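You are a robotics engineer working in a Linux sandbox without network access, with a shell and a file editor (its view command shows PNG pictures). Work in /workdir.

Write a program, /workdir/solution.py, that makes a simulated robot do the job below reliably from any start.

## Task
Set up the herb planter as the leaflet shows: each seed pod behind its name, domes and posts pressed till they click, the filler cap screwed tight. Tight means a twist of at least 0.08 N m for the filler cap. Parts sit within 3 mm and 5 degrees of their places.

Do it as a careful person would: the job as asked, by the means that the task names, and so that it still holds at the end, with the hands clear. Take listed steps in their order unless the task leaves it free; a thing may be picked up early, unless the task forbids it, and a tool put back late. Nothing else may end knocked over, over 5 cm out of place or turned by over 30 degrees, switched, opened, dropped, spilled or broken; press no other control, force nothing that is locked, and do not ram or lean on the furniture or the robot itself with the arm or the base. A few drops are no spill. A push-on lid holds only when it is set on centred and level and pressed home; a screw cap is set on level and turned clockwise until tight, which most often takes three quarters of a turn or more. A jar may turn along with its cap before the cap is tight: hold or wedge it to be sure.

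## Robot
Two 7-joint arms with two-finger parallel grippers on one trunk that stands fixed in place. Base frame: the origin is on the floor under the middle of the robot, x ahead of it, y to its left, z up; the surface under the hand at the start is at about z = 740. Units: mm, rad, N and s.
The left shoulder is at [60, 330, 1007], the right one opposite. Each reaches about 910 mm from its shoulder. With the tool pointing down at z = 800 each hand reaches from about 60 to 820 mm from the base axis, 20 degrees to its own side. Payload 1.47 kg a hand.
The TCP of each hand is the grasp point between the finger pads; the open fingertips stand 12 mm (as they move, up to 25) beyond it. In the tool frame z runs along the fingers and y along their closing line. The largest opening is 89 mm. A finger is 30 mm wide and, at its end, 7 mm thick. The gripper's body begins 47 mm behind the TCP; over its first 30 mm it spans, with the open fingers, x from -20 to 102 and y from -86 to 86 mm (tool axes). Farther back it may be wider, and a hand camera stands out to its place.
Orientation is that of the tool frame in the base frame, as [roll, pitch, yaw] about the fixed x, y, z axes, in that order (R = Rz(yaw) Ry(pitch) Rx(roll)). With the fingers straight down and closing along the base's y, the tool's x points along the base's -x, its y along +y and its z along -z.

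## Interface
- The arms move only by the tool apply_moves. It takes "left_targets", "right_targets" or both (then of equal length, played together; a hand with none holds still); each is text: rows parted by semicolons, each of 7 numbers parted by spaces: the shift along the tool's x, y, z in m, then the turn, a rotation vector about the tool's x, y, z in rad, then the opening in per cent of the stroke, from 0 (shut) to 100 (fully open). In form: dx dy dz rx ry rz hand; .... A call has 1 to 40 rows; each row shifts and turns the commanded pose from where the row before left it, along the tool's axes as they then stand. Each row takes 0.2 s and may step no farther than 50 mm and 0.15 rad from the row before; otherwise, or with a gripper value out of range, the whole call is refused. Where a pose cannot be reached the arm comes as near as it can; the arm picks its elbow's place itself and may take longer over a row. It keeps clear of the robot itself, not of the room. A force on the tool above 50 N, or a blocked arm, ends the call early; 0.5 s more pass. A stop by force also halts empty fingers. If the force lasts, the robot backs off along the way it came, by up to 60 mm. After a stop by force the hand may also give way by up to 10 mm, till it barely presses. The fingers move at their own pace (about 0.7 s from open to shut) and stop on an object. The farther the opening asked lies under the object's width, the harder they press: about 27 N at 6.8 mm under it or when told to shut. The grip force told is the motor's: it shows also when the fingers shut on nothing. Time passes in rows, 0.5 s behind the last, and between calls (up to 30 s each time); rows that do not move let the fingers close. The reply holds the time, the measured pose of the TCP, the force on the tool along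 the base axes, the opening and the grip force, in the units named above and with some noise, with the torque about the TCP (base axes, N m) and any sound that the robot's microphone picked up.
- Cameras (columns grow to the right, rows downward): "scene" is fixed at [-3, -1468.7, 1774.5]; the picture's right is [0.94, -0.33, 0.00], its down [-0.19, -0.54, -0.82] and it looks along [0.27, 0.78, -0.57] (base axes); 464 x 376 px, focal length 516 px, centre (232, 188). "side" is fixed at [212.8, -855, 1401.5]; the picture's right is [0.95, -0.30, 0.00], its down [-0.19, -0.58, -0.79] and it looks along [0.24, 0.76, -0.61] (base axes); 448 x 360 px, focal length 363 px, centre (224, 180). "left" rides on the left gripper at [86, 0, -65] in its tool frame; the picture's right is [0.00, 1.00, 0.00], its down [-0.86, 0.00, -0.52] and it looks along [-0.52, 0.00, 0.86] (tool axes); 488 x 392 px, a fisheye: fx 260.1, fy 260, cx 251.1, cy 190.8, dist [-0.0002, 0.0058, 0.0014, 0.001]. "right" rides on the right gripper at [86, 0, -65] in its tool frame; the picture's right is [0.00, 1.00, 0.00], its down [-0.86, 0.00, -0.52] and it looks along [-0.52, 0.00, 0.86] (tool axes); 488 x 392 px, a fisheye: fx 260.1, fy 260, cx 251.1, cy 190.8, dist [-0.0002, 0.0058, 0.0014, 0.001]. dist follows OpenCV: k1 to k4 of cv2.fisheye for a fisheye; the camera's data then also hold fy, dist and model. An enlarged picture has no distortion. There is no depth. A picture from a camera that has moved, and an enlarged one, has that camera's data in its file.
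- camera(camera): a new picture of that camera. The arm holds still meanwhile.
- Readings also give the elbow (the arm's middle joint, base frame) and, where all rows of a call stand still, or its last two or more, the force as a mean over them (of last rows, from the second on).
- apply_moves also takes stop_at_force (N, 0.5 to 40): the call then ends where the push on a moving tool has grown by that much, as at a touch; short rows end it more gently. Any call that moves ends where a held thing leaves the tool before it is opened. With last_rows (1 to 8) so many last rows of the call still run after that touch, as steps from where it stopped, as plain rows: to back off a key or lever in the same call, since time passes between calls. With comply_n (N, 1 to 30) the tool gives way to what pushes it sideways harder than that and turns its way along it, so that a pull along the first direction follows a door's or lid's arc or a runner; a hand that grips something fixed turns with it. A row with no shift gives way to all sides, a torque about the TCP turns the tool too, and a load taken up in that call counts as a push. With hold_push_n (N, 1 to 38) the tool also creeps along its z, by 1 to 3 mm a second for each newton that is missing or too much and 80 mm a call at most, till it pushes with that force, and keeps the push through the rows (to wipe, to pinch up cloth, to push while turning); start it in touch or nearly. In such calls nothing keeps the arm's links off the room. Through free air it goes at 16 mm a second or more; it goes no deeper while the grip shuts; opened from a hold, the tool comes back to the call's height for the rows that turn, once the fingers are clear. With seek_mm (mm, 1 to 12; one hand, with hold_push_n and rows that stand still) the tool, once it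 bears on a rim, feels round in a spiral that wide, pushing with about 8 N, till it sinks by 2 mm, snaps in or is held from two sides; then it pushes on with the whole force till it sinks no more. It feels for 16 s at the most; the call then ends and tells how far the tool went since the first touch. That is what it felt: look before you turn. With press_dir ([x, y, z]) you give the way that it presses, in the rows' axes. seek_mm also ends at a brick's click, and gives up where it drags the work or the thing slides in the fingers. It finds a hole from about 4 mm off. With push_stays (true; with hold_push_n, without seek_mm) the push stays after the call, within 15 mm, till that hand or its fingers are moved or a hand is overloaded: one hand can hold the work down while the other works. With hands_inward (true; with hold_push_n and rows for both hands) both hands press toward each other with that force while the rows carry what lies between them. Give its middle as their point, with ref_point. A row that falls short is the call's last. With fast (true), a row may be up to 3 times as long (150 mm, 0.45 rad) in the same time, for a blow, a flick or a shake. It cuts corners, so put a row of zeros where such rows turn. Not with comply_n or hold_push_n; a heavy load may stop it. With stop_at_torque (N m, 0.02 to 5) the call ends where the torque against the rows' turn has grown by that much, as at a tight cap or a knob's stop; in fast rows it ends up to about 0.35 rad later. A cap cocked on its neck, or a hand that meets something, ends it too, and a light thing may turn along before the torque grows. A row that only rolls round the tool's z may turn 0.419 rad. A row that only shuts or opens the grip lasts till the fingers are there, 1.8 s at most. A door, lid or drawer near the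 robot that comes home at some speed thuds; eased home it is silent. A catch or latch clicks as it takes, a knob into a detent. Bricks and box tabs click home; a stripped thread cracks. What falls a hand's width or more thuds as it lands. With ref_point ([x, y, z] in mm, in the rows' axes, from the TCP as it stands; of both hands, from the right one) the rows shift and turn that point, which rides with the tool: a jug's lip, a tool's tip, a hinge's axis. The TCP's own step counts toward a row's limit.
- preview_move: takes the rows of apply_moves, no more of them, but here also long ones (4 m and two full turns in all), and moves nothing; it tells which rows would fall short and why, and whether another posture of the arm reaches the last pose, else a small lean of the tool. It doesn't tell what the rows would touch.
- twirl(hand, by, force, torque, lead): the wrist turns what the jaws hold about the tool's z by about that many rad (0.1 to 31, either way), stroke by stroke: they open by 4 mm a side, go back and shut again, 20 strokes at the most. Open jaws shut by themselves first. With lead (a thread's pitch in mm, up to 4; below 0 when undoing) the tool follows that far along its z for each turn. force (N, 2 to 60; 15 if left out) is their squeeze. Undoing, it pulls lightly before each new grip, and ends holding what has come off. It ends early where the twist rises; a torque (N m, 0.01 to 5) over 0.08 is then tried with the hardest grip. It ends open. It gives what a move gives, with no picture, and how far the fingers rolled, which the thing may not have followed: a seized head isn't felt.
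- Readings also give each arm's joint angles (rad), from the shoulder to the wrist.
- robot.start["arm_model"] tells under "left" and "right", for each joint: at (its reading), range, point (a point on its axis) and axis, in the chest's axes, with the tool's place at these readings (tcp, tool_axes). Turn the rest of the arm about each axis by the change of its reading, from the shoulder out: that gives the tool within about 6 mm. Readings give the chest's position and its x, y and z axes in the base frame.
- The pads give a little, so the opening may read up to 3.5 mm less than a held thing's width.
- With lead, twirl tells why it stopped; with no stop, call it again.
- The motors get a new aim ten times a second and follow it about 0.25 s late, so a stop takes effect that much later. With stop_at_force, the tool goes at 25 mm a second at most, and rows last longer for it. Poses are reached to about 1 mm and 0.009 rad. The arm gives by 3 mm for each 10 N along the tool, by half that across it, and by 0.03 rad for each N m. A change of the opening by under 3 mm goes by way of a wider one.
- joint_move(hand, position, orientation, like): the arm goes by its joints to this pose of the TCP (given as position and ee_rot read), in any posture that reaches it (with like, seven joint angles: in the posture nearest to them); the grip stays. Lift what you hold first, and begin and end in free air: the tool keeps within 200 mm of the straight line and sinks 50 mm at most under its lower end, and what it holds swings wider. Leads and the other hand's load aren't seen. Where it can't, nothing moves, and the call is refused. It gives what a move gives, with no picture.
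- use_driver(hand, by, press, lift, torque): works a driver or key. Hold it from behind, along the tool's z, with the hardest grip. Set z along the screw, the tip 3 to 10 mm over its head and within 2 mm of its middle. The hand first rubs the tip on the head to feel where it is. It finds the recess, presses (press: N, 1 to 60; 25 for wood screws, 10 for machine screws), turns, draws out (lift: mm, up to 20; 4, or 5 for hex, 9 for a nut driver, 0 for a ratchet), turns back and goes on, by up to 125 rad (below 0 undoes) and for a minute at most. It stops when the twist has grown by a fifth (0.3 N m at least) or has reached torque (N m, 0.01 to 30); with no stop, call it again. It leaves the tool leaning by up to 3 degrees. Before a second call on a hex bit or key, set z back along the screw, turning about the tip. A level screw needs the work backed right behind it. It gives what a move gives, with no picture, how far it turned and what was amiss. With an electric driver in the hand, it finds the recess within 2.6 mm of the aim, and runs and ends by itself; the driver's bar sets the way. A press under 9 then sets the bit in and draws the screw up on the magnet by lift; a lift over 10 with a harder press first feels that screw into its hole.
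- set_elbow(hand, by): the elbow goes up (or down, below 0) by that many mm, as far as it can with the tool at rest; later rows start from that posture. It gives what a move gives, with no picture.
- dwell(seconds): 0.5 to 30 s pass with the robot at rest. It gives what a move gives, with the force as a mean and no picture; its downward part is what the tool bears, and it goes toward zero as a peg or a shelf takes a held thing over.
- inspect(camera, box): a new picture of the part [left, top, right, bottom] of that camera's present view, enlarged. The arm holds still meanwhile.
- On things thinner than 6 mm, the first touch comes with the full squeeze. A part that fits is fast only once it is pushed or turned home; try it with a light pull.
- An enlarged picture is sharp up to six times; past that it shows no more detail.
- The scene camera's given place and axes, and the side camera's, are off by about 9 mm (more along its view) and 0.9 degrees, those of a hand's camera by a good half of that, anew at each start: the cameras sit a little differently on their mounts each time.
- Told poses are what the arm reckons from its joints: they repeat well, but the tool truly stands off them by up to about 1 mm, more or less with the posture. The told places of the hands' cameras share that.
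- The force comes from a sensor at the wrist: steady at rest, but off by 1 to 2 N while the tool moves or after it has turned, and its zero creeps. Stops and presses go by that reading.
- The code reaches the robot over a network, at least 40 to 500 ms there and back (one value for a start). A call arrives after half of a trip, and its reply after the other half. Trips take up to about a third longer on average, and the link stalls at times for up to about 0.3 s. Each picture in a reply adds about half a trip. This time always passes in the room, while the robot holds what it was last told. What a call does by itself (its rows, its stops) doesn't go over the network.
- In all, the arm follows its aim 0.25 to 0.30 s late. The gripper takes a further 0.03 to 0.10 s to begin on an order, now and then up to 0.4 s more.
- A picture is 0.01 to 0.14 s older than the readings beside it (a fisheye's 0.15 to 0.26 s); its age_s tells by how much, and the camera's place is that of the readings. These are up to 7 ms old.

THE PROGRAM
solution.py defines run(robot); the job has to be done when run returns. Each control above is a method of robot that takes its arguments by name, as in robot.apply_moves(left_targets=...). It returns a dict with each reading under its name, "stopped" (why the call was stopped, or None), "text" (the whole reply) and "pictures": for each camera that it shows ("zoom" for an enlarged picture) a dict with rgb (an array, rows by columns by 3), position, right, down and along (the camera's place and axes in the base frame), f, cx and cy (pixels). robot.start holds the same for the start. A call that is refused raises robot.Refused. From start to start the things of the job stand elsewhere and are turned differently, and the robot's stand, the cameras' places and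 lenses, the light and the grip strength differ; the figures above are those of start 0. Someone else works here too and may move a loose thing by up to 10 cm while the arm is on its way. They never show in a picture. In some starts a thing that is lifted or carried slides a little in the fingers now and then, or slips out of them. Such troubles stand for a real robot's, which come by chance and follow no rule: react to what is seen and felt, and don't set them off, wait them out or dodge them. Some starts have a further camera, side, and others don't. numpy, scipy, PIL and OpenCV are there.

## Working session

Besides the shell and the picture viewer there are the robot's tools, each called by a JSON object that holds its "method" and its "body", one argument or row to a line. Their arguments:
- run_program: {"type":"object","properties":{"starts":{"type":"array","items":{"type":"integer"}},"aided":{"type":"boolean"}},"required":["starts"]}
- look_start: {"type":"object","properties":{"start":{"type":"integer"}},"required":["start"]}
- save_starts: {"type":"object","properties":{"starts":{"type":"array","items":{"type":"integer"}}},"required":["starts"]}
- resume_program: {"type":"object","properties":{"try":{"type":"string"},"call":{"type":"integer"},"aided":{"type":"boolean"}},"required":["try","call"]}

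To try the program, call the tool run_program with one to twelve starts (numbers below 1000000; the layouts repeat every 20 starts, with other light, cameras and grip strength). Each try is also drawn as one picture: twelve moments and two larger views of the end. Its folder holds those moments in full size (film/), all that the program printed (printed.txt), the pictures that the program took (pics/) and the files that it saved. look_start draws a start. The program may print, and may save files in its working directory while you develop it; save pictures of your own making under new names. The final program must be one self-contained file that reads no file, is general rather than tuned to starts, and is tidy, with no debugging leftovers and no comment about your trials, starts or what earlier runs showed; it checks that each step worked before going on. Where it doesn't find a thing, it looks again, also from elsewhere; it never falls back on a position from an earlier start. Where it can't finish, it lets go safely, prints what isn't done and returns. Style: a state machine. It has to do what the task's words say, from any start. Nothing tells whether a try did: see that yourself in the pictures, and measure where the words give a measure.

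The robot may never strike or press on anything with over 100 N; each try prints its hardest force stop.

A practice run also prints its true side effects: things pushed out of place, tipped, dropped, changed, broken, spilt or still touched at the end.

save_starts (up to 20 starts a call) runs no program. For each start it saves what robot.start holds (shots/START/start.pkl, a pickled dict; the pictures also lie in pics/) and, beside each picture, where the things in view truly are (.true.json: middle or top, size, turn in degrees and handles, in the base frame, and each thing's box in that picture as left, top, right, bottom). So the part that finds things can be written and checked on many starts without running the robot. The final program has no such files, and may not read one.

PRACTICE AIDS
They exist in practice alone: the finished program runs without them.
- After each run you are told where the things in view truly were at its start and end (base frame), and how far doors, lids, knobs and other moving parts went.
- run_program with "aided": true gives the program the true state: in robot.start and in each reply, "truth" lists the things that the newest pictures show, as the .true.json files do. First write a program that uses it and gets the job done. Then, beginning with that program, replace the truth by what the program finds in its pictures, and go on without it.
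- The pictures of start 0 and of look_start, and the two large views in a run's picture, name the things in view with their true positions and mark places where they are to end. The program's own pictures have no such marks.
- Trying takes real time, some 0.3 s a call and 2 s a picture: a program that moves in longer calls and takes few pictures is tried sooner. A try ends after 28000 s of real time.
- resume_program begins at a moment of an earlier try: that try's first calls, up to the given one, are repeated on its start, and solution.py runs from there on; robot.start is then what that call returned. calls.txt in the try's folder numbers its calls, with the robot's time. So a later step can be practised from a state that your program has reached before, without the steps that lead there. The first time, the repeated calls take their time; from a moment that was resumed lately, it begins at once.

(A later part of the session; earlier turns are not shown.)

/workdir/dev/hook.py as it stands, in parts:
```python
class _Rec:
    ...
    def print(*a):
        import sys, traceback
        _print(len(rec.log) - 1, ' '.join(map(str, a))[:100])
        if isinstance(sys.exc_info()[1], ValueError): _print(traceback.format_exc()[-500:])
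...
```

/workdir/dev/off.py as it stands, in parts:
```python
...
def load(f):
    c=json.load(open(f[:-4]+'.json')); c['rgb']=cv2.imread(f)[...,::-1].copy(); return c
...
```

```bash
cd /workdir/dev; cat src/e_plan.py; cat t22.py
```

```text
# ---------------------------------------------------------------- jobs and grips

@dataclass(frozen=True)
class Kind:
    """How a kind of part is held and seated. Heights count from the part's underside."""
    width: float        # between the fingers
    tips: float         # height of the fingertips
    hold: float         # height of the middle of the grip
    seat: float         # height of the underside above the table, once it is seated
    entry: float        # how far it sinks into or over what takes it
    low_width: float    # the same for a second grip, which leaves the first one free for the other hand
    low_holds: tuple
    sinks: bool = False     # the fingertips must stay above what takes it, and it drops the last of the way
    clicks: bool = False
    leans: tuple = (0.0, 0.15, -0.15, 0.3, -0.3, 0.45)

    @property
    def fastens(self):
        return self.clicks or self is CAP_KIND


CAP_KIND = Kind(33.6, 3.5, 10.0, 60.5, 10.5, 33.6, (-3.0,), leans=(0.0,))
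DECK_KIND = Kind(58.0, 7.5, 12.5, 54.0, 6.0, 58.0, (-1.0,), leans=(0.0,))
POT_KIND = Kind(46.6, 35.0, 43.5, 27.6, 42.4, 30.0, (13.0,), sinks=True)
POD_KIND = Kind(26.7, 49.0, 56.0, 30.5, 51.0, 25.0, (20.0,), sinks=True)
DOME_KIND = Kind(46.6, 8.0, 18.0, 73.0, 8.5, 46.6, (12.0,), clicks=True)
POST_KIND = Kind(16.0, 132.0, 148.0, POST_SEAT, 28.0, 16.0, (80.0, 45.0, 115.0, 12.0), clicks=True)
BAR_KIND = Kind(48.0, 4.0, 13.0, 196.0, 14.0, 48.0, (1.0,))

SPARE = 14.0        # how much wider than a part the fingers open
TIGHT = 1.0         # the least room that they need beside other things
HOVER = 68.0        # a lift that takes the fingers or a part over the loose parts
DRAGS = (35.0, -35.0, 20.0, -20.0)      # sideways shifts that may let the fingers in beside a long part
TURNS = np.radians(np.arange(0, 360, 15))


@dataclass(eq=False)
class Job:
    """A part and its spot: in the axes of the part of the job `base`, or else of the tank."""
    name: str
    kind: Kind
    spot: tuple
    base: "Job" = None
    part: Thing = None
    fastened: bool = False


def list_jobs(herbs):
    deck = Job("deck", DECK_KIND, (TROUGH_X, 0))
    pots = [Job("net pot", POT_KIND, (0, y), deck) for y in SLOT_YS]
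    pods = [Job(herb + " pod", POD_KIND, (0, 0), pot) for herb, pot in zip(herbs, pots)]
    domes = [Job("dome", DOME_KIND, (0, 0), pot) for pot in pots]
    posts = [Job("post", POST_KIND, (TROUGH_X, y)) for y in POST_YS]
    return [Job("filler cap", CAP_KIND, NECK), deck, *pots, *pods, *domes, *posts, Job("lamp bar", BAR_KIND, (TROUGH_X, 0))]


@dataclass
class Plan:
    """A way to take a part. Grips are poses of a hand in the part's axes.

    The part goes straight to its seat; or through the other hand, which takes it by `next_grip`; or first `aside`;
    or the shut fingers only `drag` it into the open.
    """
    merit: float
    job: Job
    arm: Arm
    part: Thing
    grip: np.ndarray
    width: float
    next_grip: np.ndarray = None
    aside: bool = False
    drag: np.ndarray = None


def grip_pose(kind, yaw, lean):
    tips = kind.tips + (0 if kind.sinks else 16 * abs(math.sin(lean)))
    return hand_pose((0, 0, kind.hold), yaw, lean) @ frame(Z * ((kind.hold - tips) / math.cos(lean) - fingertip(kind.width)))


def grip_yaws(part):
    return TURNS if part.shape.round else TURNS[[6, 18]]


def lowest_tip(pose, width):
    return place(pose, [(x, y * (width / 2 + 7.5), fingertip(width)) for x in (-16, 16) for y in (-1, 1)])[:, 2].min()


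def drop_height(kind, grip):
    """The last of a part's way down, which is left to its weight because the fingers have no room."""
    return max(kind.entry + 2 - lowest_tip(grip, kind.width), 0) if kind.sinks else 0.0


def elbow_room(arm, pose, width, points):
    """How much wider than a part the fingers best open, and the room that they then have."""
    for spare in (SPARE, 10.0, 6.0):
        room = arm.clearance(pose, width + spare, points)
        if room > 3:
            break
    return spare, room


def comfort(arm, pose, width, points, least=-np.inf):
    """How well a hand can work at a pose and rise from it; not at all with less room than `least`."""
    raised = shifted(pose, Z * HOVER)
    if not (arm.reaches(pose) and arm.reaches(raised)):
        return -np.inf
    spare, room = elbow_room(arm, pose, width, points)
    if room < least:
        return -np.inf
    span, roll, _ = arm.posture(raised)
    return (min(room, 12) - 8 * max(3 - room, 0) - 2 * (SPARE - spare)
            - 0.1 * max(span - 590, 0) - 0.5 * roll ** 2 - 10 * (math.pi - tilt(pose)))


class Planner:
    """Works out which hand takes a part, and how."""

    def __init__(self, scene, arms):
        self.scene, self.arms = scene, arms

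    def base(self, job):
        return job.base.part if job.base else self.scene.tank

    def seat(self, job, turn=0.0):
        tank = self.scene.tank
        x, y, _ = place(self.base(job).pose, (*job.spot, 0))
        return frame((x, y, tank.position[2] + job.kind.seat), Z * (heading(tank.pose) + turn))

    def is_seated(self, job, part):
        corners = place(inverse(self.seat(job)), part.corners)
        off = np.abs([corners.min(0) - part.shape.low, corners.max(0) - part.shape.high])
        return tilt(part.pose) < 0.09 and off.max() < 3.5

    def level(self, job, part):
        """A seated part's pose, rid of any error in its height and tilt."""
        return frame((*part.middle[:2], self.seat(job)[2, 3]), Z * (heading(self.scene.tank.pose)
                     + wrap(2 * (heading(part.pose) - heading(self.scene.tank.pose))) / 2 * (not part.shape.round)))

    def under(self, jobs, part):
        """The job on whose seat a part already stands, if there is one."""
        for job in jobs:
            off = part.position - self.seat(job)[:3, 3]
            if job.name == part.name and tilt(part.pose) < 0.1 and np.hypot(*off[:2]) < 3 and off[2] < job.kind.entry - 1:
                return job
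        return None

    def seatings(self, job, part, arm, grip):
        """The turns at the seat that a hand may choose for a part held by a grip, and their merits."""
        kind = job.kind
        near = surface_points(thing for thing in self.scene.things(part) if kind not in (CAP_KIND, DECK_KIND)
                              and not (kind.sinks and thing is self.base(job)))
        turns = TURNS - hand_yaw(grip) if part.shape.round else np.array([0, math.pi])
        poses = [shifted(self.seat(job, turn), Z * drop_height(kind, grip)) @ grip for turn in turns]
        across = 3 * np.abs(np.sin(turns + hand_yaw(grip))) * (kind is not CAP_KIND)
        return turns, across + [comfort(arm, pose, kind.width, near) for pose in poses]

    def direct(self, job, part, arm):
        """Plans that take a more or less upright part straight to its seat."""
        kind, near = job.kind, surface_points(self.scene.things(part))
        for lean, rise in [*((lean, 0) for lean in kind.leans), (0, 4)] if tilt(part.pose) < 0.9 else ():
            grips = [shifted(grip_pose(kind, yaw, lean), Z * rise) for yaw in grip_yaws(part)]
            merits = [comfort(arm, part.pose @ grip, kind.width, near, TIGHT) - 60 * abs((part.pose @ grip)[2, 1]) - 3 * rise
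                      if lowest_tip(part.pose @ grip, kind.width) > self.scene.table + 1 else -np.inf for grip in grips]
            if max(merits) > -np.inf:
                giving = self.seatings(job, part, arm, grips[0])[1].max()
                yield from (Plan(merit + giving, job, arm, part, grip, kind.width) for merit, grip in zip(merits, grips))
                if max(merits) + giving > 18 - 20 * abs(lean):
                    return

    def from_above(self, part, arm, width, holds, turns, offsets=(0,)):
        """Grips of a part that lies any way, the best first. The fingers shut on a point at one of the heights `holds`."""
        near, found = surface_points(self.scene.things(part)), []
        for hold, turn, lean, offset in itertools.product(holds, turns, TURNS, offsets):
            grip = frame(Z * hold, turn) @ frame(turn=Y * lean) @ frame((offset, 0, 9 - fingertip(width)))
            pose = part.pose @ grip
            if pose[2, 2] > -0.8 or abs(pose[2, 1]) > 0.3:
                continue
            least = max(self.scene.table + 2.5 - lowest_tip(pose, width), 0) / -pose[2, 2]
            for back in (back for back in (least, least + 4) if back < 5.5):
                merit = comfort(arm, pose @ frame(-Z * back), width, near, TIGHT)
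                if merit > -np.inf and box_distance(place(frame(Z * back) @ inverse(grip), part.shape.surface),
                                                    gripper_boxes(min(width + SPARE, STROKE))) > 2:
                    merit -= 30 * abs(pose[2, 1]) + 0.5 * abs(offset) + 3 * holds.index(hold)
                    found.append((merit, grip @ frame(-Z * back)))
                    break
        return sorted(found, key=lambda way: -way[0])

    def handovers(self, job, part, arm):
        """Plans that take a part by its lower end and hand it over to the other hand."""
        kind, taker, yaws = job.kind, next(other for other in self.arms if other is not arm), grip_yaws(part)
        giving = self.seatings(job, part, taker, grip_pose(kind, yaws[0], 0))[1].max()
        if tilt(part.pose) > 0.9:       # a hand that cannot reach the seat can still stand the part up on the table
            giving = max(giving, -20)
        offsets = (0,) if part.shape.round else (-40, 40)
        for merit, grip in self.from_above(part, arm, kind.low_width, kind.low_holds, yaws[:, None] * Z, offsets)[:12]:
            if giving > -np.inf and (next_grip := self.next_grip(kind, part, arm, taker, grip)) is not None:
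                yield Plan(merit + min(giving, 0) - 15, job, arm, part, grip, kind.low_width, next_grip)

    def asides(self, job, part, arm, penalty=50):
        """Plans that only move a part to a free spot, held across or by its top and bottom."""
        kind, height, across = job.kind, part.shape.height, grip_yaws(part)[:, None] * Z
        offsets = (0,) if part.shape.round else (0, -30, 30, -60, 60)
        ways = [(kind.width, (kind.tips + 9,), across, offsets), (kind.low_width, kind.low_holds, across, offsets)]
        if height < STROKE - SPARE:
            ways.append((height, (height / 2,), TURNS[[6, 18], None] * X, (0, -8, 8) if part.shape.round else (-30, 30)))
        for width, *way in ways:
            for merit, grip in self.from_above(part, arm, width, *way)[:4]:
                yield Plan(merit - penalty, job, arm, part, grip, width, aside=True)

    def drags(self, job, part, arm, penalty=50, points=None):
        """Plans that press the shut fingers on a long, flat part and draw it away from the points, or from tall things."""
        scene, top = self.scene, part.corners[:, 2].max()
        if part.shape.radius < 80 or top > scene.table + 25:
            return
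        across = unit(np.cross(part.pose[:3, np.argmax(part.shape.high - part.shape.low)], Z))
        poses = [hand_pose((*part.middle[:2], top + fingertip(0)), yaw) for yaw in TURNS]
        near = surface_points(scene.things(part))
        offsets = (near[near[:, 2] > top + 10] if points is None else points) - part.middle
        for drag in np.outer(DRAGS, across):
            gain = np.linalg.norm(offsets - drag, axis=1).min() - np.linalg.norm(offsets, axis=1).min()
            if (gain > 6 and scene.gaps(surface_points([part]) + drag + 5 * Z, part).min() > 0
                    and overhang(scene.edges, (part.middle + drag)[None]) < -20):
                for pose in poses:
                    merit = min(comfort(arm, shifted(pose, share * drag), -6, near, TIGHT) for share in (0, 1))
                    if merit > -np.inf:
                        merit += 0.2 * gain - 10 * abs(across @ pose[:3, 1]) * part.shape.round - penalty
                        yield Plan(merit, job, arm, part, inverse(part.pose) @ pose, 0.0, drag=drag)

    @staticmethod
    def offered(arm, grip, height=1020.0):
        """The pose of a part that a hand holds out level toward the other hand."""
        poses = [hand_pose((440, 0, height), arm.sign * lean, lean) @ inverse(grip) for lean in (math.pi / 2, -math.pi / 2)]
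        return poses[1] if poses[1][2, 2] > poses[0][2, 2] + 0.3 else poses[0]

    def next_grip(self, kind, part, giver, taker, grip):
        """The grip by which the taker can best take a part from the giver, if there is one."""
        hand = place(grip, gripper_shape(round(kind.low_width) + 10).surface)
        hand = np.vstack([hand, place(grip, gripper_shape(round(kind.low_width)).surface)])
        offered, rated = self.offered(giver, grip), []
        for yaw, rise in itertools.product(grip_yaws(part), (0, 5)):
            next_grip = shifted(grip_pose(kind, yaw, 0), Z * rise)
            pose = offered @ next_grip
            if taker.reaches(pose) and pose[2, 2] < 0.3 and taker.sign * pose[1, 2] < 0.35:
                gap = box_distance(place(inverse(next_grip), hand), gripper_boxes(kind.width) + gripper_boxes(kind.width + SPARE))
                if gap > 2.5:
                    rated.append((min(gap, 8) - rise - taker.posture(pose)[1] ** 2, next_grip))
        return max(rated, key=lambda way: way[0])[1] if rated else None

    def takings(self, job, part):
        """Plans that take a part: straight to its seat if that goes well enough."""
        found = [plan for arm in self.arms for plan in self.direct(job, part, arm) if plan.merit > -np.inf]
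        if max((plan.merit for plan in found), default=-np.inf) < -15:
            for arm, way in itertools.product(self.arms, (self.handovers, self.asides, self.drags)):
                found += way(job, part, arm)
        return found

    def clearings(self, jobs, part):
        """Plans that make room round a hemmed-in part by moving a neighbour away."""
        points, found = surface_points([part]), []
        for arm, other, job in itertools.product(self.arms, self.scene.loose, {job.name: job for job in jobs}.values()):
            if other is not part and other.name == job.name and (gap := other.distance(points)) < 45:
                found += [*self.asides(job, other, arm, 65 + gap), *self.drags(job, other, arm, 65 + gap, points)]
        return found

    def free_pose(self, plan, views):
        """A pose on the bare table for a held part: as it lay, but tipped toward upright if it was long and on edge.

        The upright cap goes on the ledge behind the trough instead, where both hands reach it.
        """
        arm, shape, lying, near = plan.arm, plan.part.shape, plan.part.pose, surface_points(self.scene.things())
        if shape is CAP and tilt(lying) < 0.1:
            poses = (self.scene.tank.pose @ frame((NECK[0], 0, TANK_TOP), Z * turn) for turn in TURNS)
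            return max(poses, key=lambda pose: comfort(arm, pose @ inverse(arm.load.pose), plan.width, near))
        if not shape.round and abs(lying[2, 2]) < 0.6:
            lying = frame(turn=0.6 * unit(np.cross(lying[:3, 2], Z))) @ lying
        wanted = place(self.scene.tank.pose, (0, plan.job.spot[1], 0))
        for room in (35, 15):
            spots = sorted(self.scene.free_spots(views, room + 20), key=lambda spot: np.linalg.norm(spot - wanted))
            for spot, turn in itertools.product(spots[::3], TURNS[::2]):
                part = Thing(plan.part.name, shape, frame(turn=Z * turn) @ lying)
                part.pose = shifted(part.pose, spot - (*part.middle[:2], part.corners[:, 2].min()))
                hand = part.pose @ inverse(arm.load.pose)
                if (overhang(self.scene.edges, part.corners).max() < -10 and comfort(arm, hand, plan.width, near[:0]) > 0
                        and arm.clearance(hand, plan.width + SPARE, near, arm.load) > room):
                    return part.pose
        raise Trouble("there is no room to put it down")
# measured miss of the part's end over its seat, before going down
from replay import *
import io,contextlib
def patch(m,R,P):
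    for nm in ('press','lower','set_on'):
        def wrap_(f,nm):
            def g():
                arm=P.plan.arm; job=P.plan.job; seat=P.planner.seat(job,P.turn)
                a=(arm.held.position-seat[:3,3])[:2]; k=R.k
                try: return f()
                finally:
                    if arm.load: b=(arm.held.position-seat[:3,3]); rows.append((run,k,job.name,arm.side,a,b,R.log[R.k][2][arm.side+'_ft_force']))
            g.__name__=nm; return g
        setattr(P,nm,wrap_(getattr(P,nm),nm))
rows=[]
for run in sys.argv[2:]:
    with contextlib.redirect_stdout(io.StringIO()): replay(run,patch=patch)
pickle.dump(rows,open(sys.argv[1],'wb'))
```

```bash
cd /workdir/dev; cat src/d_scene.py; sed -n 1,200p src/a_shapes.py
```

```text
# ---------------------------------------------------------------- the table

STOCK = [("deck", DECK, 1), ("lamp bar", BAR, 1), ("leaflet", LEAFLET, 1), ("stand", STAND, 1), ("post", POST, 2),
         *((herb + " pod", PODS[herb], 1) for herb in HERBS), ("net pot", POT, 5), ("filler cap", CAP, 1), ("dome", DOME, 5)]


class Scene:
    """What stands where: the tank, the parts seated in it, and the loose things around it."""

    def __init__(self, tank, views):
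        self.tank = Thing("tank", TANK, tank)
        self.table = tank[2, 3]
        self.edges = table_edges(views, self.table)
        self.seated, self.loose = [], []

    def things(self, without=None):
        return [thing for thing in (self.tank, *self.seated, *self.loose) if thing is not without]

    def named(self, name):
        return [thing for thing in self.loose if thing.name == name]

    def missing(self):
        """The things that are neither seated nor known to be on the table: name, shape and how many."""
        names = [thing.name for thing in self.things()]
        return [(name, shape, count - names.count(name)) for name, shape, count in STOCK if names.count(name) < count]

    def blockers(self, thing=None, extra=()):
        """What may hide a thing."""
        return [*(other for other in self.things(thing) if other.shape is not DOME), *extra]

    def witnesses(self, views, thing):
        """The nearest few pictures that show a good part of a thing."""
        def share(view):
            points = thing.shape.edges(place(inverse(thing.pose), view.eye), 0.02)[0]
            return view.sees(place(thing.pose, points), self.blockers(thing)).mean() if len(points) else 0.0

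        return sorted((view for view in views if share(view) > 0.4),
                      key=lambda view: np.linalg.norm(view.eye - thing.position))[:4]

    def holder(self, thing):
        """The stand, if the thing is a post in it."""
        stands = self.named("stand") if thing.shape is POST and tilt(thing.pose) < 0.05 else []
        return next((stand for stand in stands if np.linalg.norm(stand.position - thing.position) < 40), None)

    def move(self, thing, pose):
        """Puts a thing at a pose, along with what is joined to it."""
        assembly = [self.tank, *self.seated]
        joined = assembly if thing in assembly else [thing, *(post for post in self.loose if self.holder(post) is thing)]
        motion = pose @ inverse(thing.pose)
        for other in joined:
            other.pose = motion @ other.pose

    def fit(self, views, thing, freedoms, extra=()):
        return fit_outline(views, thing.shape, thing.pose, freedoms, self.blockers(thing, extra))

    def follow(self, views, guide, extra=()):
        """Corrects the planter's place by the little that one of its parts is seen to be off."""
        shape = TANK_MOUTHS if guide is self.tank else guide.shape
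        fit = fit_outline(views, shape, guide.pose, [Freedom(X, 5, 2.0), Freedom(Y, 5, 2.0)], self.blockers(guide, extra))
        if fit.quality < 0.45:
            raise Trouble(f"the {guide.name} is not where it was")
        self.move(guide, fit.pose)

    def locate_tank(self, views, extra=()):
        """Finds the tank again, wherever it stands."""
        tank, before, fits = self.tank, self.tank.pose, []
        for guess in (before, *itertools.islice(candidates(views, TANK, self.table, extra), 2)):
            self.move(tank, guess)
            fits.append(self.fit(views, tank, resting(TANK, guess, 14, 1.0), extra))
        best = max(fits, key=lambda fit: fit.support)
        found = best.quality > 0.55 and best.count > 100
        moved = np.abs(place(best.pose, TANK.points) - place(before, TANK.points)).max() > 2
        self.move(tank, best.pose if moved and found else before)
        if not found:
            raise Trouble("the tank cannot be made out")

    def overlaps(self, thing):
        """Whether a standing thing would be inside another one."""
        low = thing.shape.low * 0.6 if thing.shape is not LEAFLET else np.array([0, -150, 0])
        points = place(thing.pose, np.linspace(low * Y, -low * Y, 9))
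        for other in self.things(thing):
            local = place(inverse(other.pose), points)[:, :2]
            if ((local > other.shape.low[:2] - 3) & (local < other.shape.high[:2] + 3)).all(1).any():
                return True
        return False

    def search(self, views, name, shape, count, least=0.35):
        """Adds the `count` likeliest things of a shape that stand upright where they are kept."""
        if shape is POST:
            posts = (Thing(name, POST, stand.pose @ frame((0, y, 4))) for stand in self.named("stand") for y in STAND_YS)
            self.loose += [post for post in posts if self.fit(views, post, resting(POST, post.pose, 2)).quality > 0.35
                           and all(np.linalg.norm(post.position - other.position) > 8 for other in self.loose)][:count]
            return
        rated = []
        guesses = (Thing(name, shape, pose) for pose in candidates(views, shape, self.table, self.blockers())
                   if overhang(self.edges, pose[None, :3, 3]) < 15)
        for thing in itertools.islice((thing for thing in guesses if not self.overlaps(thing)), count + 3):
            witnesses = self.witnesses(views, thing)
            for search in (45, 45) if shape is LEAFLET else (8,) if shape.round else (14,):
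                fit = self.fit(witnesses, thing, resting(shape, thing.pose, search))
                thing.pose = fit.pose
            rated.append((fit.quality - 0.2 / max(len(witnesses), 1), thing))
        for rating, thing in sorted(rated, key=lambda entry: -entry[0]):
            if rating > least and count and not self.overlaps(thing):
                self.loose.append(thing)
                count -= 1

    def evidence(self, views, thing, unseen):
        """From 0 to 1, how well the pictures show a thing in its place; `unseen` if that place is hidden."""
        witnesses = self.witnesses(views, thing)
        return self.fit(witnesses, thing, [Freedom(X, 0, 1.5), Freedom(Y, 0, 1.5)]).quality if witnesses else unseen

    def review(self, views):
        """Forgets the loose things that the pictures no longer show in their places."""
        self.loose = [thing for thing in self.loose if self.evidence(views, thing, 1) > (0.2 if thing.shape is LEAFLET else 0.4)]

    def sightings(self, views, shape):
        """Spots with a shape's colour that nothing known accounts for, the likeliest first."""
        grid = plan_grid(5.0, self.table + np.array([9, 28, 52, 78, 100]))
        seen = presence(views, grid, shape.pieces[0].colour, self.things(), self.edges)
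        seen[seen > 0] *= self.gaps(grid[seen > 0]) < shape.radius + 5
        size = 1.3 if shape.round else 4.0
        score = gaussian_filter(seen, (size, size, 0)) - gaussian_filter(seen, (4 + 2 * size, 4 + 2 * size, 0))
        while score.max() > 0.05:
            spot = peak = grid[np.unravel_index(score.argmax(), score.shape)]
            peaks = np.maximum(score - 0.3 * score.max(), 0) * (np.abs(grid[..., 2] - spot[2]) < 1)
            for _ in range(4):
                weight = peaks * (np.linalg.norm(grid - spot, axis=-1) < shape.radius)
                spot = np.tensordot(weight, grid, 3) / weight.sum()
            yield spot
            for centre in (peak, spot):
                score[np.linalg.norm((grid - centre)[..., :2], axis=-1) < 12 + 0.7 * shape.radius] = 0

    def gaps(self, points, without=None):
        """How far each point is from the table and the things on it; below zero inside them."""
        gaps = points[:, 2] - self.table
        for other in self.things(without):
            local = place(inverse(other.pose), points)
            for piece in other.shape.pieces:
                gaps = np.minimum(gaps, (local @ piece.planes[:, :3].T + piece.planes[:, 3]).max(1))
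        return gaps

    def can_lie(self, thing):
        """Whether a thing rests on something other than the leaflet, and is not sunk into it as only an upright part may be."""
        gaps = self.gaps(surface_points([thing]), *self.named("leaflet"))
        alike = (other for other in self.things() if other.shape is thing.shape)
        return (gaps.min() < 6 and thing.corners[:, 2].min() > self.table - 4
                and (tilt(thing.pose) < 0.5 or np.mean(gaps < -2.5) < 0.12)
                and all(np.linalg.norm(other.middle - thing.middle) > 12 for other in alike))

    def identify(self, views, name, shape, spot, guesses=()):
        """The thing of a shape that close pictures show at a spot, however it lies; None if they show none."""
        blockers, fits = self.blockers(), []
        standing = [pose for height in ((0, 65) if shape.round else (0, 30, 65, 105)) if shape is not POST
                    for pose in itertools.islice(candidates(views, shape, self.table + height, blockers), 12)
                    if np.hypot(*(pose[:2, 3] - spot[:2])) < max(30, 0.7 * shape.radius)]
        for pose in (*guesses, *standing[:8], *rough_poses(views, shape, spot, self.table, self.things(), self.edges)):
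            for search in (14, 6, 2) if shape.round else (30, 8, 2):
                fit = fit_outline(views, shape, pose, tumbling(shape, pose, search), blockers)
                pose = fit.pose
            if fit.quality > 0.5 and self.can_lie(Thing(name, shape, pose)) and (shape is not DOME or lid_is_up(views, pose)):
                fits.append(fit)
        if not fits:
            return None
        best = max(fits, key=lambda fit: fit.support)
        thing = Thing(name, shape, best.pose)
        if tilt(thing.pose) < 0.15:
            level = frame(thing.middle, Z * heading(thing.pose)) @ frame(-shape.middle)
            fit = fit_outline(views, shape, level, [*resting(shape, level, 3), Freedom(Z, 2)], blockers)
            if fit.quality > best.quality - 0.08:
                thing.pose = fit.pose
                thing.pose[2, 3] = self.table if fit.pose[2, 3] < self.table + 3 else fit.pose[2, 3]
                return thing
        if shape.round:
            thing.pose = thing.pose @ frame(turn=Z * math.atan2(thing.pose[2, 1], thing.pose[2, 0]))
        return thing

    def free_spots(self, views, radius):
        """Points of the table that are bare for some way around."""
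        grid = plan_grid(10.0, [self.table])
        bare = np.uint8(bareness(views, grid, ())[..., 0] > 0.6)
        return grid[10 * cv2.distanceTransform(bare, cv2.DIST_L2, 5) > radius][:, 0]

    def read_tags(self, views):
        """The herbs whose names stand on the tank's front, from left to right."""
        votes = np.zeros((len(SLOT_YS), len(HERBS)))
        for view in views:
            if place(inverse(self.tank.pose), view.eye)[0] < TANK.low[0] - 40:
                for slot, middle in enumerate(SLOT_YS):
                    spots = place(self.tank.pose, [(TANK.low[0], middle + y, TAG_HEIGHT + z)
                                                   for y in range(-20, 21, 2) for z in range(-10, 11, 2)])
                    tones = view.sample(view.tones, view.pixels(spots)[None])[0]
                    votes[slot] += [(likeness(tones, herb) * view.sees(spots)).mean() for herb in HERBS]
        slots, herbs = linear_sum_assignment(-votes)
        if votes[slots, herbs].min() < 0.04:
            raise Trouble("the names on the tank cannot be made out")
        return [HERBS[herb] for herb in herbs]
"""Sets up the herb planter in the leaflet's order: filler cap, deck, net pots, seed pods, domes, posts, lamp bar.

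The hand cameras are calibrated on the tank and on the fingers. Parts are found by their colour and measured by
fitting their outlines. A state machine takes each part through find, pick, carry, seat and check. After a setback it
looks the table over again; a part that has toppled is stood up by way of the other hand, and one that is hemmed in is
first given room.
Units are mm, rad and N; poses are 4 x 4 matrices.
"""
import itertools
import math
from contextlib import suppress
from dataclasses import dataclass, field
from functools import cache, cached_property

import cv2
import numpy as np
from scipy.ndimage import gaussian_filter, map_coordinates
from scipy.optimize import least_squares, linear_sum_assignment
from scipy.spatial import ConvexHull
from scipy.spatial.transform import Rotation

X, Y, Z = np.eye(3)
HANDS = ("right", "left")


class Trouble(Exception):
    """A step did not go as it should."""


# ---------------------------------------------------------------- poses

def frame(position=(0, 0, 0), turn=(0, 0, 0)):
    pose = np.eye(4)
    pose[:3, :3] = Rotation.from_rotvec(turn).as_matrix()
    pose[:3, 3] = position
    return pose


def inverse(pose):
    return np.linalg.inv(pose)


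def place(pose, points):
    return np.asarray(points, float) @ pose[:3, :3].T + pose[:3, 3]


def shifted(pose, shift):
    return frame(shift) @ pose


def turned(pose, turn, pivot):
    return frame(pivot, turn) @ frame(-pivot) @ pose


def unit(vectors):
    return vectors / (np.linalg.norm(vectors, axis=-1, keepdims=True) + 1e-12)


def wrap(angle):
    return (angle + math.pi) % math.tau - math.pi


def heading(pose):
    return math.atan2(pose[1, 0], pose[0, 0])


def tilt(pose):
    return math.acos(np.clip(pose[2, 2], -1, 1))


def turn_between(first, second):
    """The rotation vector, in the first pose's axes, that leads to the second."""
    return Rotation.from_matrix(first[:3, :3].T @ second[:3, :3]).as_rotvec()


# ---------------------------------------------------------------- shapes

# A colour is its red, green and blue relative to the table's, then the least and most light that falls on it.
COLOURS = {
    "white": (2.16, 1.93, 2.14, 0.72, 1.2),
    "paper": (1.80, 1.60, 1.78, 0.55, 1.3),
    "slate": (0.87, 0.82, 0.95, 0.55, 1.25),
    "black": (0.37, 0.34, 0.39, 0.1, 1.45),
    "peat": (0.42, 0.33, 0.35, 0.2, 1.4),
    "finger": (0.42, 0.38, 0.42, 0.1, 1.3),
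    "wood": (1.58, 1.20, 1.02, 0.5, 1.25),
    "metal": (1.10, 1.00, 1.10, 0.6, 2.4),
    "clear": (1.65, 1.66, 1.90, 0.9, 1.1),
    "teal": (0.66, 1.25, 1.48, 0.5, 1.25),
    "basil": (0.90, 1.37, 0.90, 0.55, 1.25),
    "sage": (1.15, 0.74, 1.49, 0.55, 1.25),
    "thyme": (1.95, 1.50, 0.62, 0.55, 1.25),
    "mint": (0.70, 1.03, 1.80, 0.55, 1.25),
    "chives": (1.80, 0.64, 0.68, 0.55, 1.25),
}
HERBS = ("basil", "sage", "thyme", "mint", "chives")


class Piece:
    """A convex solid of one colour."""

    def __init__(self, points, colour):
        hull = ConvexHull(points)
        self.colour = colour
        self.points = hull.points[hull.vertices]
        self.middle = self.points.mean(0)
        self.radius = np.linalg.norm(self.points - self.middle, axis=1).max()
        self.planes = np.unique(hull.equations.round(6), axis=0)
        face, corner = np.nonzero(hull.neighbors > np.arange(len(hull.neighbors))[:, None])
        self.sides = hull.equations[np.stack([face, hull.neighbors[face, corner]])]
        self.ends = hull.points[[hull.simplices[face, (corner + k) % 3] for k in (1, 2)]]

    def outline(self, eye, grain):
        """Points of the silhouette, about an angle `grain` apart, with their tangents and outward directions."""
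        facing = self.sides[..., :3] @ eye + self.sides[..., 3] > 0
        first, second = self.ends[:, facing[0] != facing[1]]
        span = np.linalg.norm(unit(first - eye) - unit(second - eye), axis=1)
        marks = np.concatenate([[0], np.cumsum(span)])
        along = np.arange(grain / 2, marks[-1], grain)
        edge = np.searchsorted(marks, along) - 1
        share = ((along - marks[edge]) / span[edge])[:, None]
        points = first[edge] + share * (second - first)[edge]
        tangents = unit(second - first)[edge]
        outward = unit(np.cross(tangents, points - eye))
        return points, tangents, outward * np.sign(((points - self.middle) * outward).sum(1))[:, None]

    def entry(self, eye, points):
        """Where the ray to each point enters the solid, as a share of the way to it; infinite where it misses."""
        rays = points - eye
        result = np.full(len(points), np.inf)
        toward = self.middle - eye
        near = toward @ toward - (rays @ toward) ** 2 / (rays * rays).sum(1) < self.radius ** 2
        if not near.any():
            return result
        slope = rays[near] @ self.planes[:, :3].T + 1e-12
        share = -(self.planes[:, :3] @ eye + self.planes[:, 3]) / slope
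        enter = np.where(slope < 0, share, -np.inf).max(1)
        leave = np.where(slope > 0, share, np.inf).min(1)
        result[near] = np.where((enter < leave) & (leave > 0), enter, np.inf)
        return result


def block(xs, ys, zs, colour, bevel=0.0):
    corners = np.array(list(itertools.product(xs, ys, zs)), float)
    inward = -bevel * np.sign(corners - corners.mean(0))
    return Piece(np.vstack([corners + inward * (1 - axis) for axis in np.eye(3)]), colour)


def ring(radius, middle, count=40):
    angles = np.arange(count) * math.tau / count
    return np.stack([np.cos(angles), np.sin(angles), 0 * angles], 1) * radius + middle


def lathe(profile, colour, at=(0, 0)):
    """A round solid from (height, radius) pairs."""
    return Piece(np.vstack([ring(radius, (*at, height)) for height, radius in profile]), colour)


@dataclass(eq=False)
class Shape:
    """Solids, and holes (radius, middle) in their level faces. The origin is the middle of the underside."""
    pieces: list
    holes: list = field(default_factory=list)
    outlined: bool = True

    def __post_init__(self):
        self.points = np.vstack([piece.points for piece in self.pieces])
        self.low, self.high = self.points.min(0), self.points.max(0)
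        self.height = self.high[2]
        self.middle, self.radius = (self.low + self.high) / 2, np.linalg.norm(self.high - self.low) / 2
        self.round = abs(self.high[0] - self.high[1]) < 1

    @cached_property
    def surface(self):
        """Points spread over the surface, to measure distances from."""
        spacing = 4.0 if (self.high - self.low).max() < 100 else 7.0
        found = []
        for piece in self.pieces:
            for a, b, c in piece.points[ConvexHull(piece.points).simplices]:
                shares = np.linspace(0, 1, 2 + int(max(np.linalg.norm([b - a, c - a, c - b], axis=1)) / spacing))
                u, v = (share.reshape(-1, 1) for share in np.meshgrid(shares, shares))
                found.append((a + u * (b - a) + v * (c - a))[(u + v <= 1).ravel()])
        points = np.vstack(found)
        points = points[np.argsort(-points[:, 2], kind="stable")]
        return points[np.unique(np.floor(points / spacing), axis=0, return_index=True)[1]]

    @cached_property
    def shadows(self):
        """The holes, as dark discs."""
        return Shape([lathe([(z - 1, radius + 2), (z, radius + 2)], "black", (x, y)) for radius, (x, y, z) in self.holes])

    def edges(self, eye, grain):
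        """The edges seen from `eye`: points, tangents, outward directions and the colours just inside."""
        found = []
        for piece in self.pieces if self.outlined else ():
            points, tangents, outward = piece.outline(eye, grain)
            seen = np.ones(len(points), bool)
            for other in self.pieces:
                if other is not piece:
                    limit = np.inf if other.colour == piece.colour else 1
```

```bash
cd /workdir/dev; cat replay.py; python - <<'E'
import pickle,numpy as np
np.set_printoptions(precision=1,suppress=True)
for f in ('m1.pkl','m2.pkl'):
    for r in pickle.load(open(f,'rb')):
        if r[2] in('deck','lamp bar'): print(r[0][-14:],r[1],r[2],r[3],r[4],r[5],np.round(r[6],1))
E
ls /workdir; ls /workdir/tries | tail -50
```

```text
from tools import *
import types,os
class End(Exception): pass
def rundir(key): return sorted(glob.glob(f'/workdir/runs/*{key}*'))[-1] if not os.path.isdir(f'/workdir/runs/{key}') else f'/workdir/runs/{key}'
class Fake:
    class Refused(Exception): pass
    def __init__(s,key,upto=None):
        s.dir=rundir(key); s.log=pickle.load(open(s.dir+'/log.pkl','rb')); s.start=s.log[0][2]; s.k=0; s.upto=upto or len(s.log)-1
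    def __getattr__(s,name):
        def f(**k):
            if s.k>=s.upto: raise End()
            s.k+=1; n,a,r=s.log[s.k]
            if n!=name: print('MISMATCH at',s.k,n,name); raise End()
            if isinstance(r,str): raise s.Refused(r)
            return r
        return f
def module(key,current=False):
    if current: return main
    src=open(rundir(key)+'/solution.py').read().split('class _Rec')[0]
    m=types.ModuleType('sol'); sys.modules['sol']=m; exec(compile(src,rundir(key)+'/solution.py','exec'),m.__dict__); return m
def replay(key,upto=None,current=False,patch=None):
    m=module(key,current); R=Fake(key,upto); fits=[]; views=[]
    fo=m.fit_outline
    def spy(V,shape,guess,fr,blockers=(),**kw):
        f=fo(V,shape,guess,fr,blockers,**kw); fits.append(dict(k=R.k,views=V,shape=shape,guess=guess,fr=fr,fit=f,blockers=[m.Thing(b.name,b.shape,b.pose.copy()) for b in blockers],who=[sys._getframe(d).f_code.co_name for d in (1,2,3)])); return f
    vw=m.Arm.view
    if not patch or getattr(patch,'spy',False): m.fit_outline=spy
    def spyv(self,*a,**k):
        v=vw(self,*a,**k); v.k=R.k; (views.append(v) if m.fit_outline is spy else None); return v
    m.Arm.view=spyv
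    P=m.Planter(R)
    if patch: patch(m,R,P)
    try: P.run()
    except End: pass
    m.fit_outline=fo; m.Arm.view=vw
    return m,R,P,fits,views
def shapename(m,sh):
    for n,v in m.__dict__.items():
        if v is sh: return n
    for n,v in m.PODS.items():
        if v is sh: return n
    return '?'
def showfit(m,F,scale=2,crop=True,view=0):
    v=F['views'][view]; f=F['fit']; sh=F['shape']
    im=cv2.resize(v.lens['rgb'],None,fx=scale,fy=scale,interpolation=cv2.INTER_CUBIC); im=np.uint8(255*(im/255.)**.7)
    e=m.Edges(v,sh.edges(place(inverse(f.pose),v.eye),3/v.focal[0]),f.pose,3,F['blockers'])
    if len(e.points)>=8:
        o,w=e.nearest(1.5)
        for p,oo,ww in zip(e.pixels,o,w): cv2.circle(im,tuple(np.int32((p+.5)*scale*4-2)),4,(0,255,0) if ww>.25 and abs(oo)<1 else (255,0,255),-1,cv2.LINE_AA,2)
        if crop:
            lo=np.maximum(np.int32((e.pixels.min(0)-20)*scale),0); hi=np.int32((e.pixels.max(0)+20)*scale); im=im[lo[1]:hi[1],lo[0]:hi[0]].copy()
    cv2.putText(im,'%d %s %.2f'%(F['k'],who(F),f.quality),(3,14),0,.45,(255,255,0),1,cv2.LINE_AA)
    return im
def who(F): return F['who'][0] if F['who'][0] not in('fit','<genexpr>') else F['who'][1]
def delta(F):
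    f=F['fit']; g=F['guess']; c=F['shape'].middle
    return 'd',(place(f.pose,c)-place(g,c)).round(1),'r',(1000*(g[:3,:3]@turn_between(g,f.pose))).round(0)
def listfits(m,fits,k0=0,k1=1e9,names=None):
    for i,F in enumerate(fits):
        if k0<=F['k']<=k1 and (not names or who(F) in names): f=F['fit']; print('k',F['k'],who(F),shapename(m,F['shape']),'q %.2f n %d'%(f.quality,f.count),*delta(F))
def cached(key,upto=None):
    import io,contextlib
    fn=rundir(key)+'/fits.pkl'; m=module(key)
    if os.path.exists(fn):
        d=pickle.load(open(fn,'rb'))
        for F in d: F['shape']=getattr(m,F['sn']) if F['sn'] not in m.PODS else m.PODS[F['sn']]
        return m,d
    with contextlib.redirect_stdout(io.StringIO()): m,R,P,fits,views=replay(key)
    for F in fits: F['sn']=shapename(m,F['shape'])
    pickle.dump(fits,open(fn,'wb')); return m,fits
027_start80 102 deck left [0.1 0.2] [ 0.2 -0.1 -1. ] [-1.   1.3  3.1]
027_start80 429 lamp bar right [ 0.2 -0.3] [ 0.3 -0.2  1.9] [ 0.1 -0.1 -1.7]
027_start81 65 deck right [-0.3 -0.1] [-0.1  0.2  0.5] [ 0.2 -0.2 -0.5]
027_start81 377 lamp bar right [-0.1 -0.2] [0.2 0.4 1.8] [ 0.4 -0.2 -1.5]
027_start82 66 deck left [0.2 0.3] [ 0.5 -0.7  0.4] [ 0.7  0.  -0.2]
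027_start82 382 lamp bar right [0.4 0.2] [ 0.9 -0.2  0.4] [ 0.  -0.5 -1.9]
027_start83 66 deck left [-0.6 -0.5] [-0.3 -0.6  1. ] [-0.6  0.2 -0.1]
027_start83 348 lamp bar right [-0.2  0.2] [0.6 0.2 1.4] [ 0.3 -0.1 -1.5]
027_start84 65 deck left [-0.3  0.2] [ 0.3 -0.6  1. ] [-0.2 -0.1 -0.5]
027_start84 379 lamp bar right [0.2 0. ] [ 0.3 -0.3  0.1] [ 0.1 -0.9 -1.8]
027_start85 71 deck left [0.  0.2] [ 0.1 -0.3  0.3] [-0.2  0.   0.8]
027_start86 73 deck left [-0.4 -0.4] [ 0.2 -0.6 -0.1] [-0.5  0.4  2. ]
027_start86 354 lamp bar left [ 0.1 -0.2] [-0.4  0.4  1.3] [ 0.4  0.  -2. ]
027_start87 65 deck right [-0.8 -0.1] [-0.2  1.   0.8] [-0.2  0.  -0.2]
027_start87 380 lamp bar right [0.  0.6] [ 0.6  0.  12.1] [-0.3  0.  -2.3]
027_start87 390 lamp bar right [0.1 0.4] [0.6 0.4 1.5] [-0.1 -0.2 -2. ]
027_start88 67 deck left [ 0.1 -0.3] [ 0.2 -1.4  5.1] [-0.2  0.1 -0.8]
027_start88 77 deck left [0.1 0.8] [0.2 0.4 1.2] [-0.4 -0.1  0.2]
027_start88 359 lamp bar left [ 0.8 -0.4] [ 0.4 -0.2  1. ] [ 0.4  0.3 -1.9]
027_start89 99 deck right [0.1 0.3] [-0.4  0.4  0.2] [ 0.1  0.2 -0.3]
027_start89 382 lamp bar right [0.2 0.5] [0.5 0.3 1.8] [-0.2 -0.2 -2.1]
027_start90 68 deck left [ 0.1 -0.5] [-0.  -0.9  0.2] [-0.8  0.3  1.5]
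027_start90 386 lamp bar right [-0.1  0.4] [0.4 0.1 1.4] [-0.1 -0.2 -1.9]
027_start91 68 deck left [-0.2  0.6] [-0.3 -0.   0.3] [-0.4 -0.2 -0.1]
027_start91 350 lamp bar right [ 0.4 -0.1] [ 0.6 -0.1  0.2] [ 0.3 -0.2 -1.9]
__pycache__
dev
pics
runs
shots
solution.py
start0ls: cannot access '/workdir/tries': No such file or directory
```

```bash
cd /workdir/runs; ls | tail -32; cd 029_start93; ls; cat printed.txt; sed -n 100,126p calls.txt | cut -c1-260; ls pics | sed -n 1,400p | tr '\n' ' ' | cut -c1-2500
```

```text
026_start74
026_start75
026_start76
026_start77
026_start78
026_start79
027_start80
027_start81
027_start82
027_start83
027_start84
027_start85
027_start86
027_start87
027_start88
027_start89
027_start90
027_start91
028_start85
029_start100
029_start101
029_start102
029_start103
029_start92
029_start93
029_start94
029_start95
029_start96
029_start97
029_start98
029_start99
031_start101
calls.txt
film
film.png
pics
printed.txt
solution.py
pick (deck): the hand met something
check (net pot): it is not seen to sit in its place
pick (net pot): the fingers shut to 39 mm
The planter is set up.
100 286.1 s apply_moves
101 291.6 s apply_moves
102 291.9 s inspect
103 295.0 s apply_moves
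104 296.3 s apply_moves
105 298.5 s apply_moves
106 300.7 s apply_moves
107 302.3 s apply_moves
108 304.7 s apply_moves
109 305.0 s inspect
110 305.7 s inspect
111 307.5 s apply_moves
112 311.2 s apply_moves
113 312.6 s apply_moves
114 314.7 s apply_moves
115 315.0 s inspect
116 320.6 s apply_moves
117 322.3 s joint_move
118 326.1 s apply_moves
119 326.4 s inspect
120 329.5 s apply_moves
121 330.7 s apply_moves
122 333.0 s apply_moves
123 334.9 s apply_moves
124 336.6 s apply_moves
125 339.8 s apply_moves
126 340.1 s inspect
000_left.json 000_left.png 000_right.json 000_right.png 000_scene.json 000_scene.png 000_side.json 000_side.png 004_right.json 004_right.png 006_right.json 006_right.png 009_right.json 009_right.png 011_right.json 011_right.png 014_right.json 014_right.png 017_right.json 017_right.png 019_right.json 019_right.png 023_left.json 023_left.png 026_left.json 026_left.png 029_left.json 029_left.png 031_left.json 031_left.png 034_left.json 034_left.png 036_left.json 036_left.png 040_zoom.json 040_zoom.png 049_zoom.json 049_zoom.png 050_zoom.json 050_zoom.png 062_zoom.json 062_zoom.png 066_left.json 066_left.png 076_left.json 076_left.png 079_left.json 079_left.png 081_left.json 081_left.png 083_left.json 083_left.png 088_right.json 088_right.png 090_right.json 090_right.png 093_right.json 093_right.png 095_right.json 095_right.png 100_left.json 100_left.png 108_left.json 108_left.png 110_zoom.json 110_zoom.png 111_zoom.json 111_zoom.png 115_zoom.json 115_zoom.png 116_zoom.json 116_zoom.png 121_left.json 121_left.png 125_zoom.json 125_zoom.png 133_zoom.json 133_zoom.png 134_zoom.json 134_zoom.png 139_zoom.json 139_zoom.png 144_zoom.json 144_zoom.png 152_zoom.json 152_zoom.png 153_zoom.json 153_zoom.png 158_zoom.json 158_zoom.png 160_zoom.json 160_zoom.png 168_zoom.json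 168_zoom.png 169_zoom.json 169_zoom.png 175_zoom.json 175_zoom.png 177_zoom.json 177_zoom.png 185_zoom.json 185_zoom.png 186_zoom.json 186_zoom.png 191_zoom.json 191_zoom.png 195_zoom.json 195_zoom.png 202_zoom.json 202_zoom.png 203_zoom.json 203_zoom.png 209_zoom.json 209_zoom.png 215_right.json 215_right.png 217_right.json 217_right.png 219_right.json 219_right.png 222_right.json 222_right.png 226_left.json 226_left.png 228_left.json 228_left.png 230_left.json 230_left.png 232_left.json 232_left.png 236_zoom.json 236_zoom.png 238_zoom.json 238_zoom.png 240_zoom.json 240_zoom.png 242_zoom.json 242_zoom.png 245_zoom.json 245_zoom.png 255_right.json 255_right.png 257_right.json 257_right.png 260_right.json 260_right.png 262_right.json 262_right.png 265_left.json 265_left.png 267_left.json 267_left.png 269_left.json 269_left.png 271_left.json 271_left.png 276_zoom.json 276_zoom.png 278_zoom.json 278_zoom.png 280_zoom.json 280_zoom.png 282_zoom.json 282_zoom.png 285_zoom.json 285_zoom.png 292_zoom.json 292_zoom.png 293_zoom.json 293_zoom.png 298_zoom.json 298_zoom.png 300_zoom.json 300_zoom.png 308_zoom.json 308_zoom.png 309_zoom.json 309_zoom.png 314_zoom.json 314_zoom.png 316_zoom.json 316_zoom.png 3
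```

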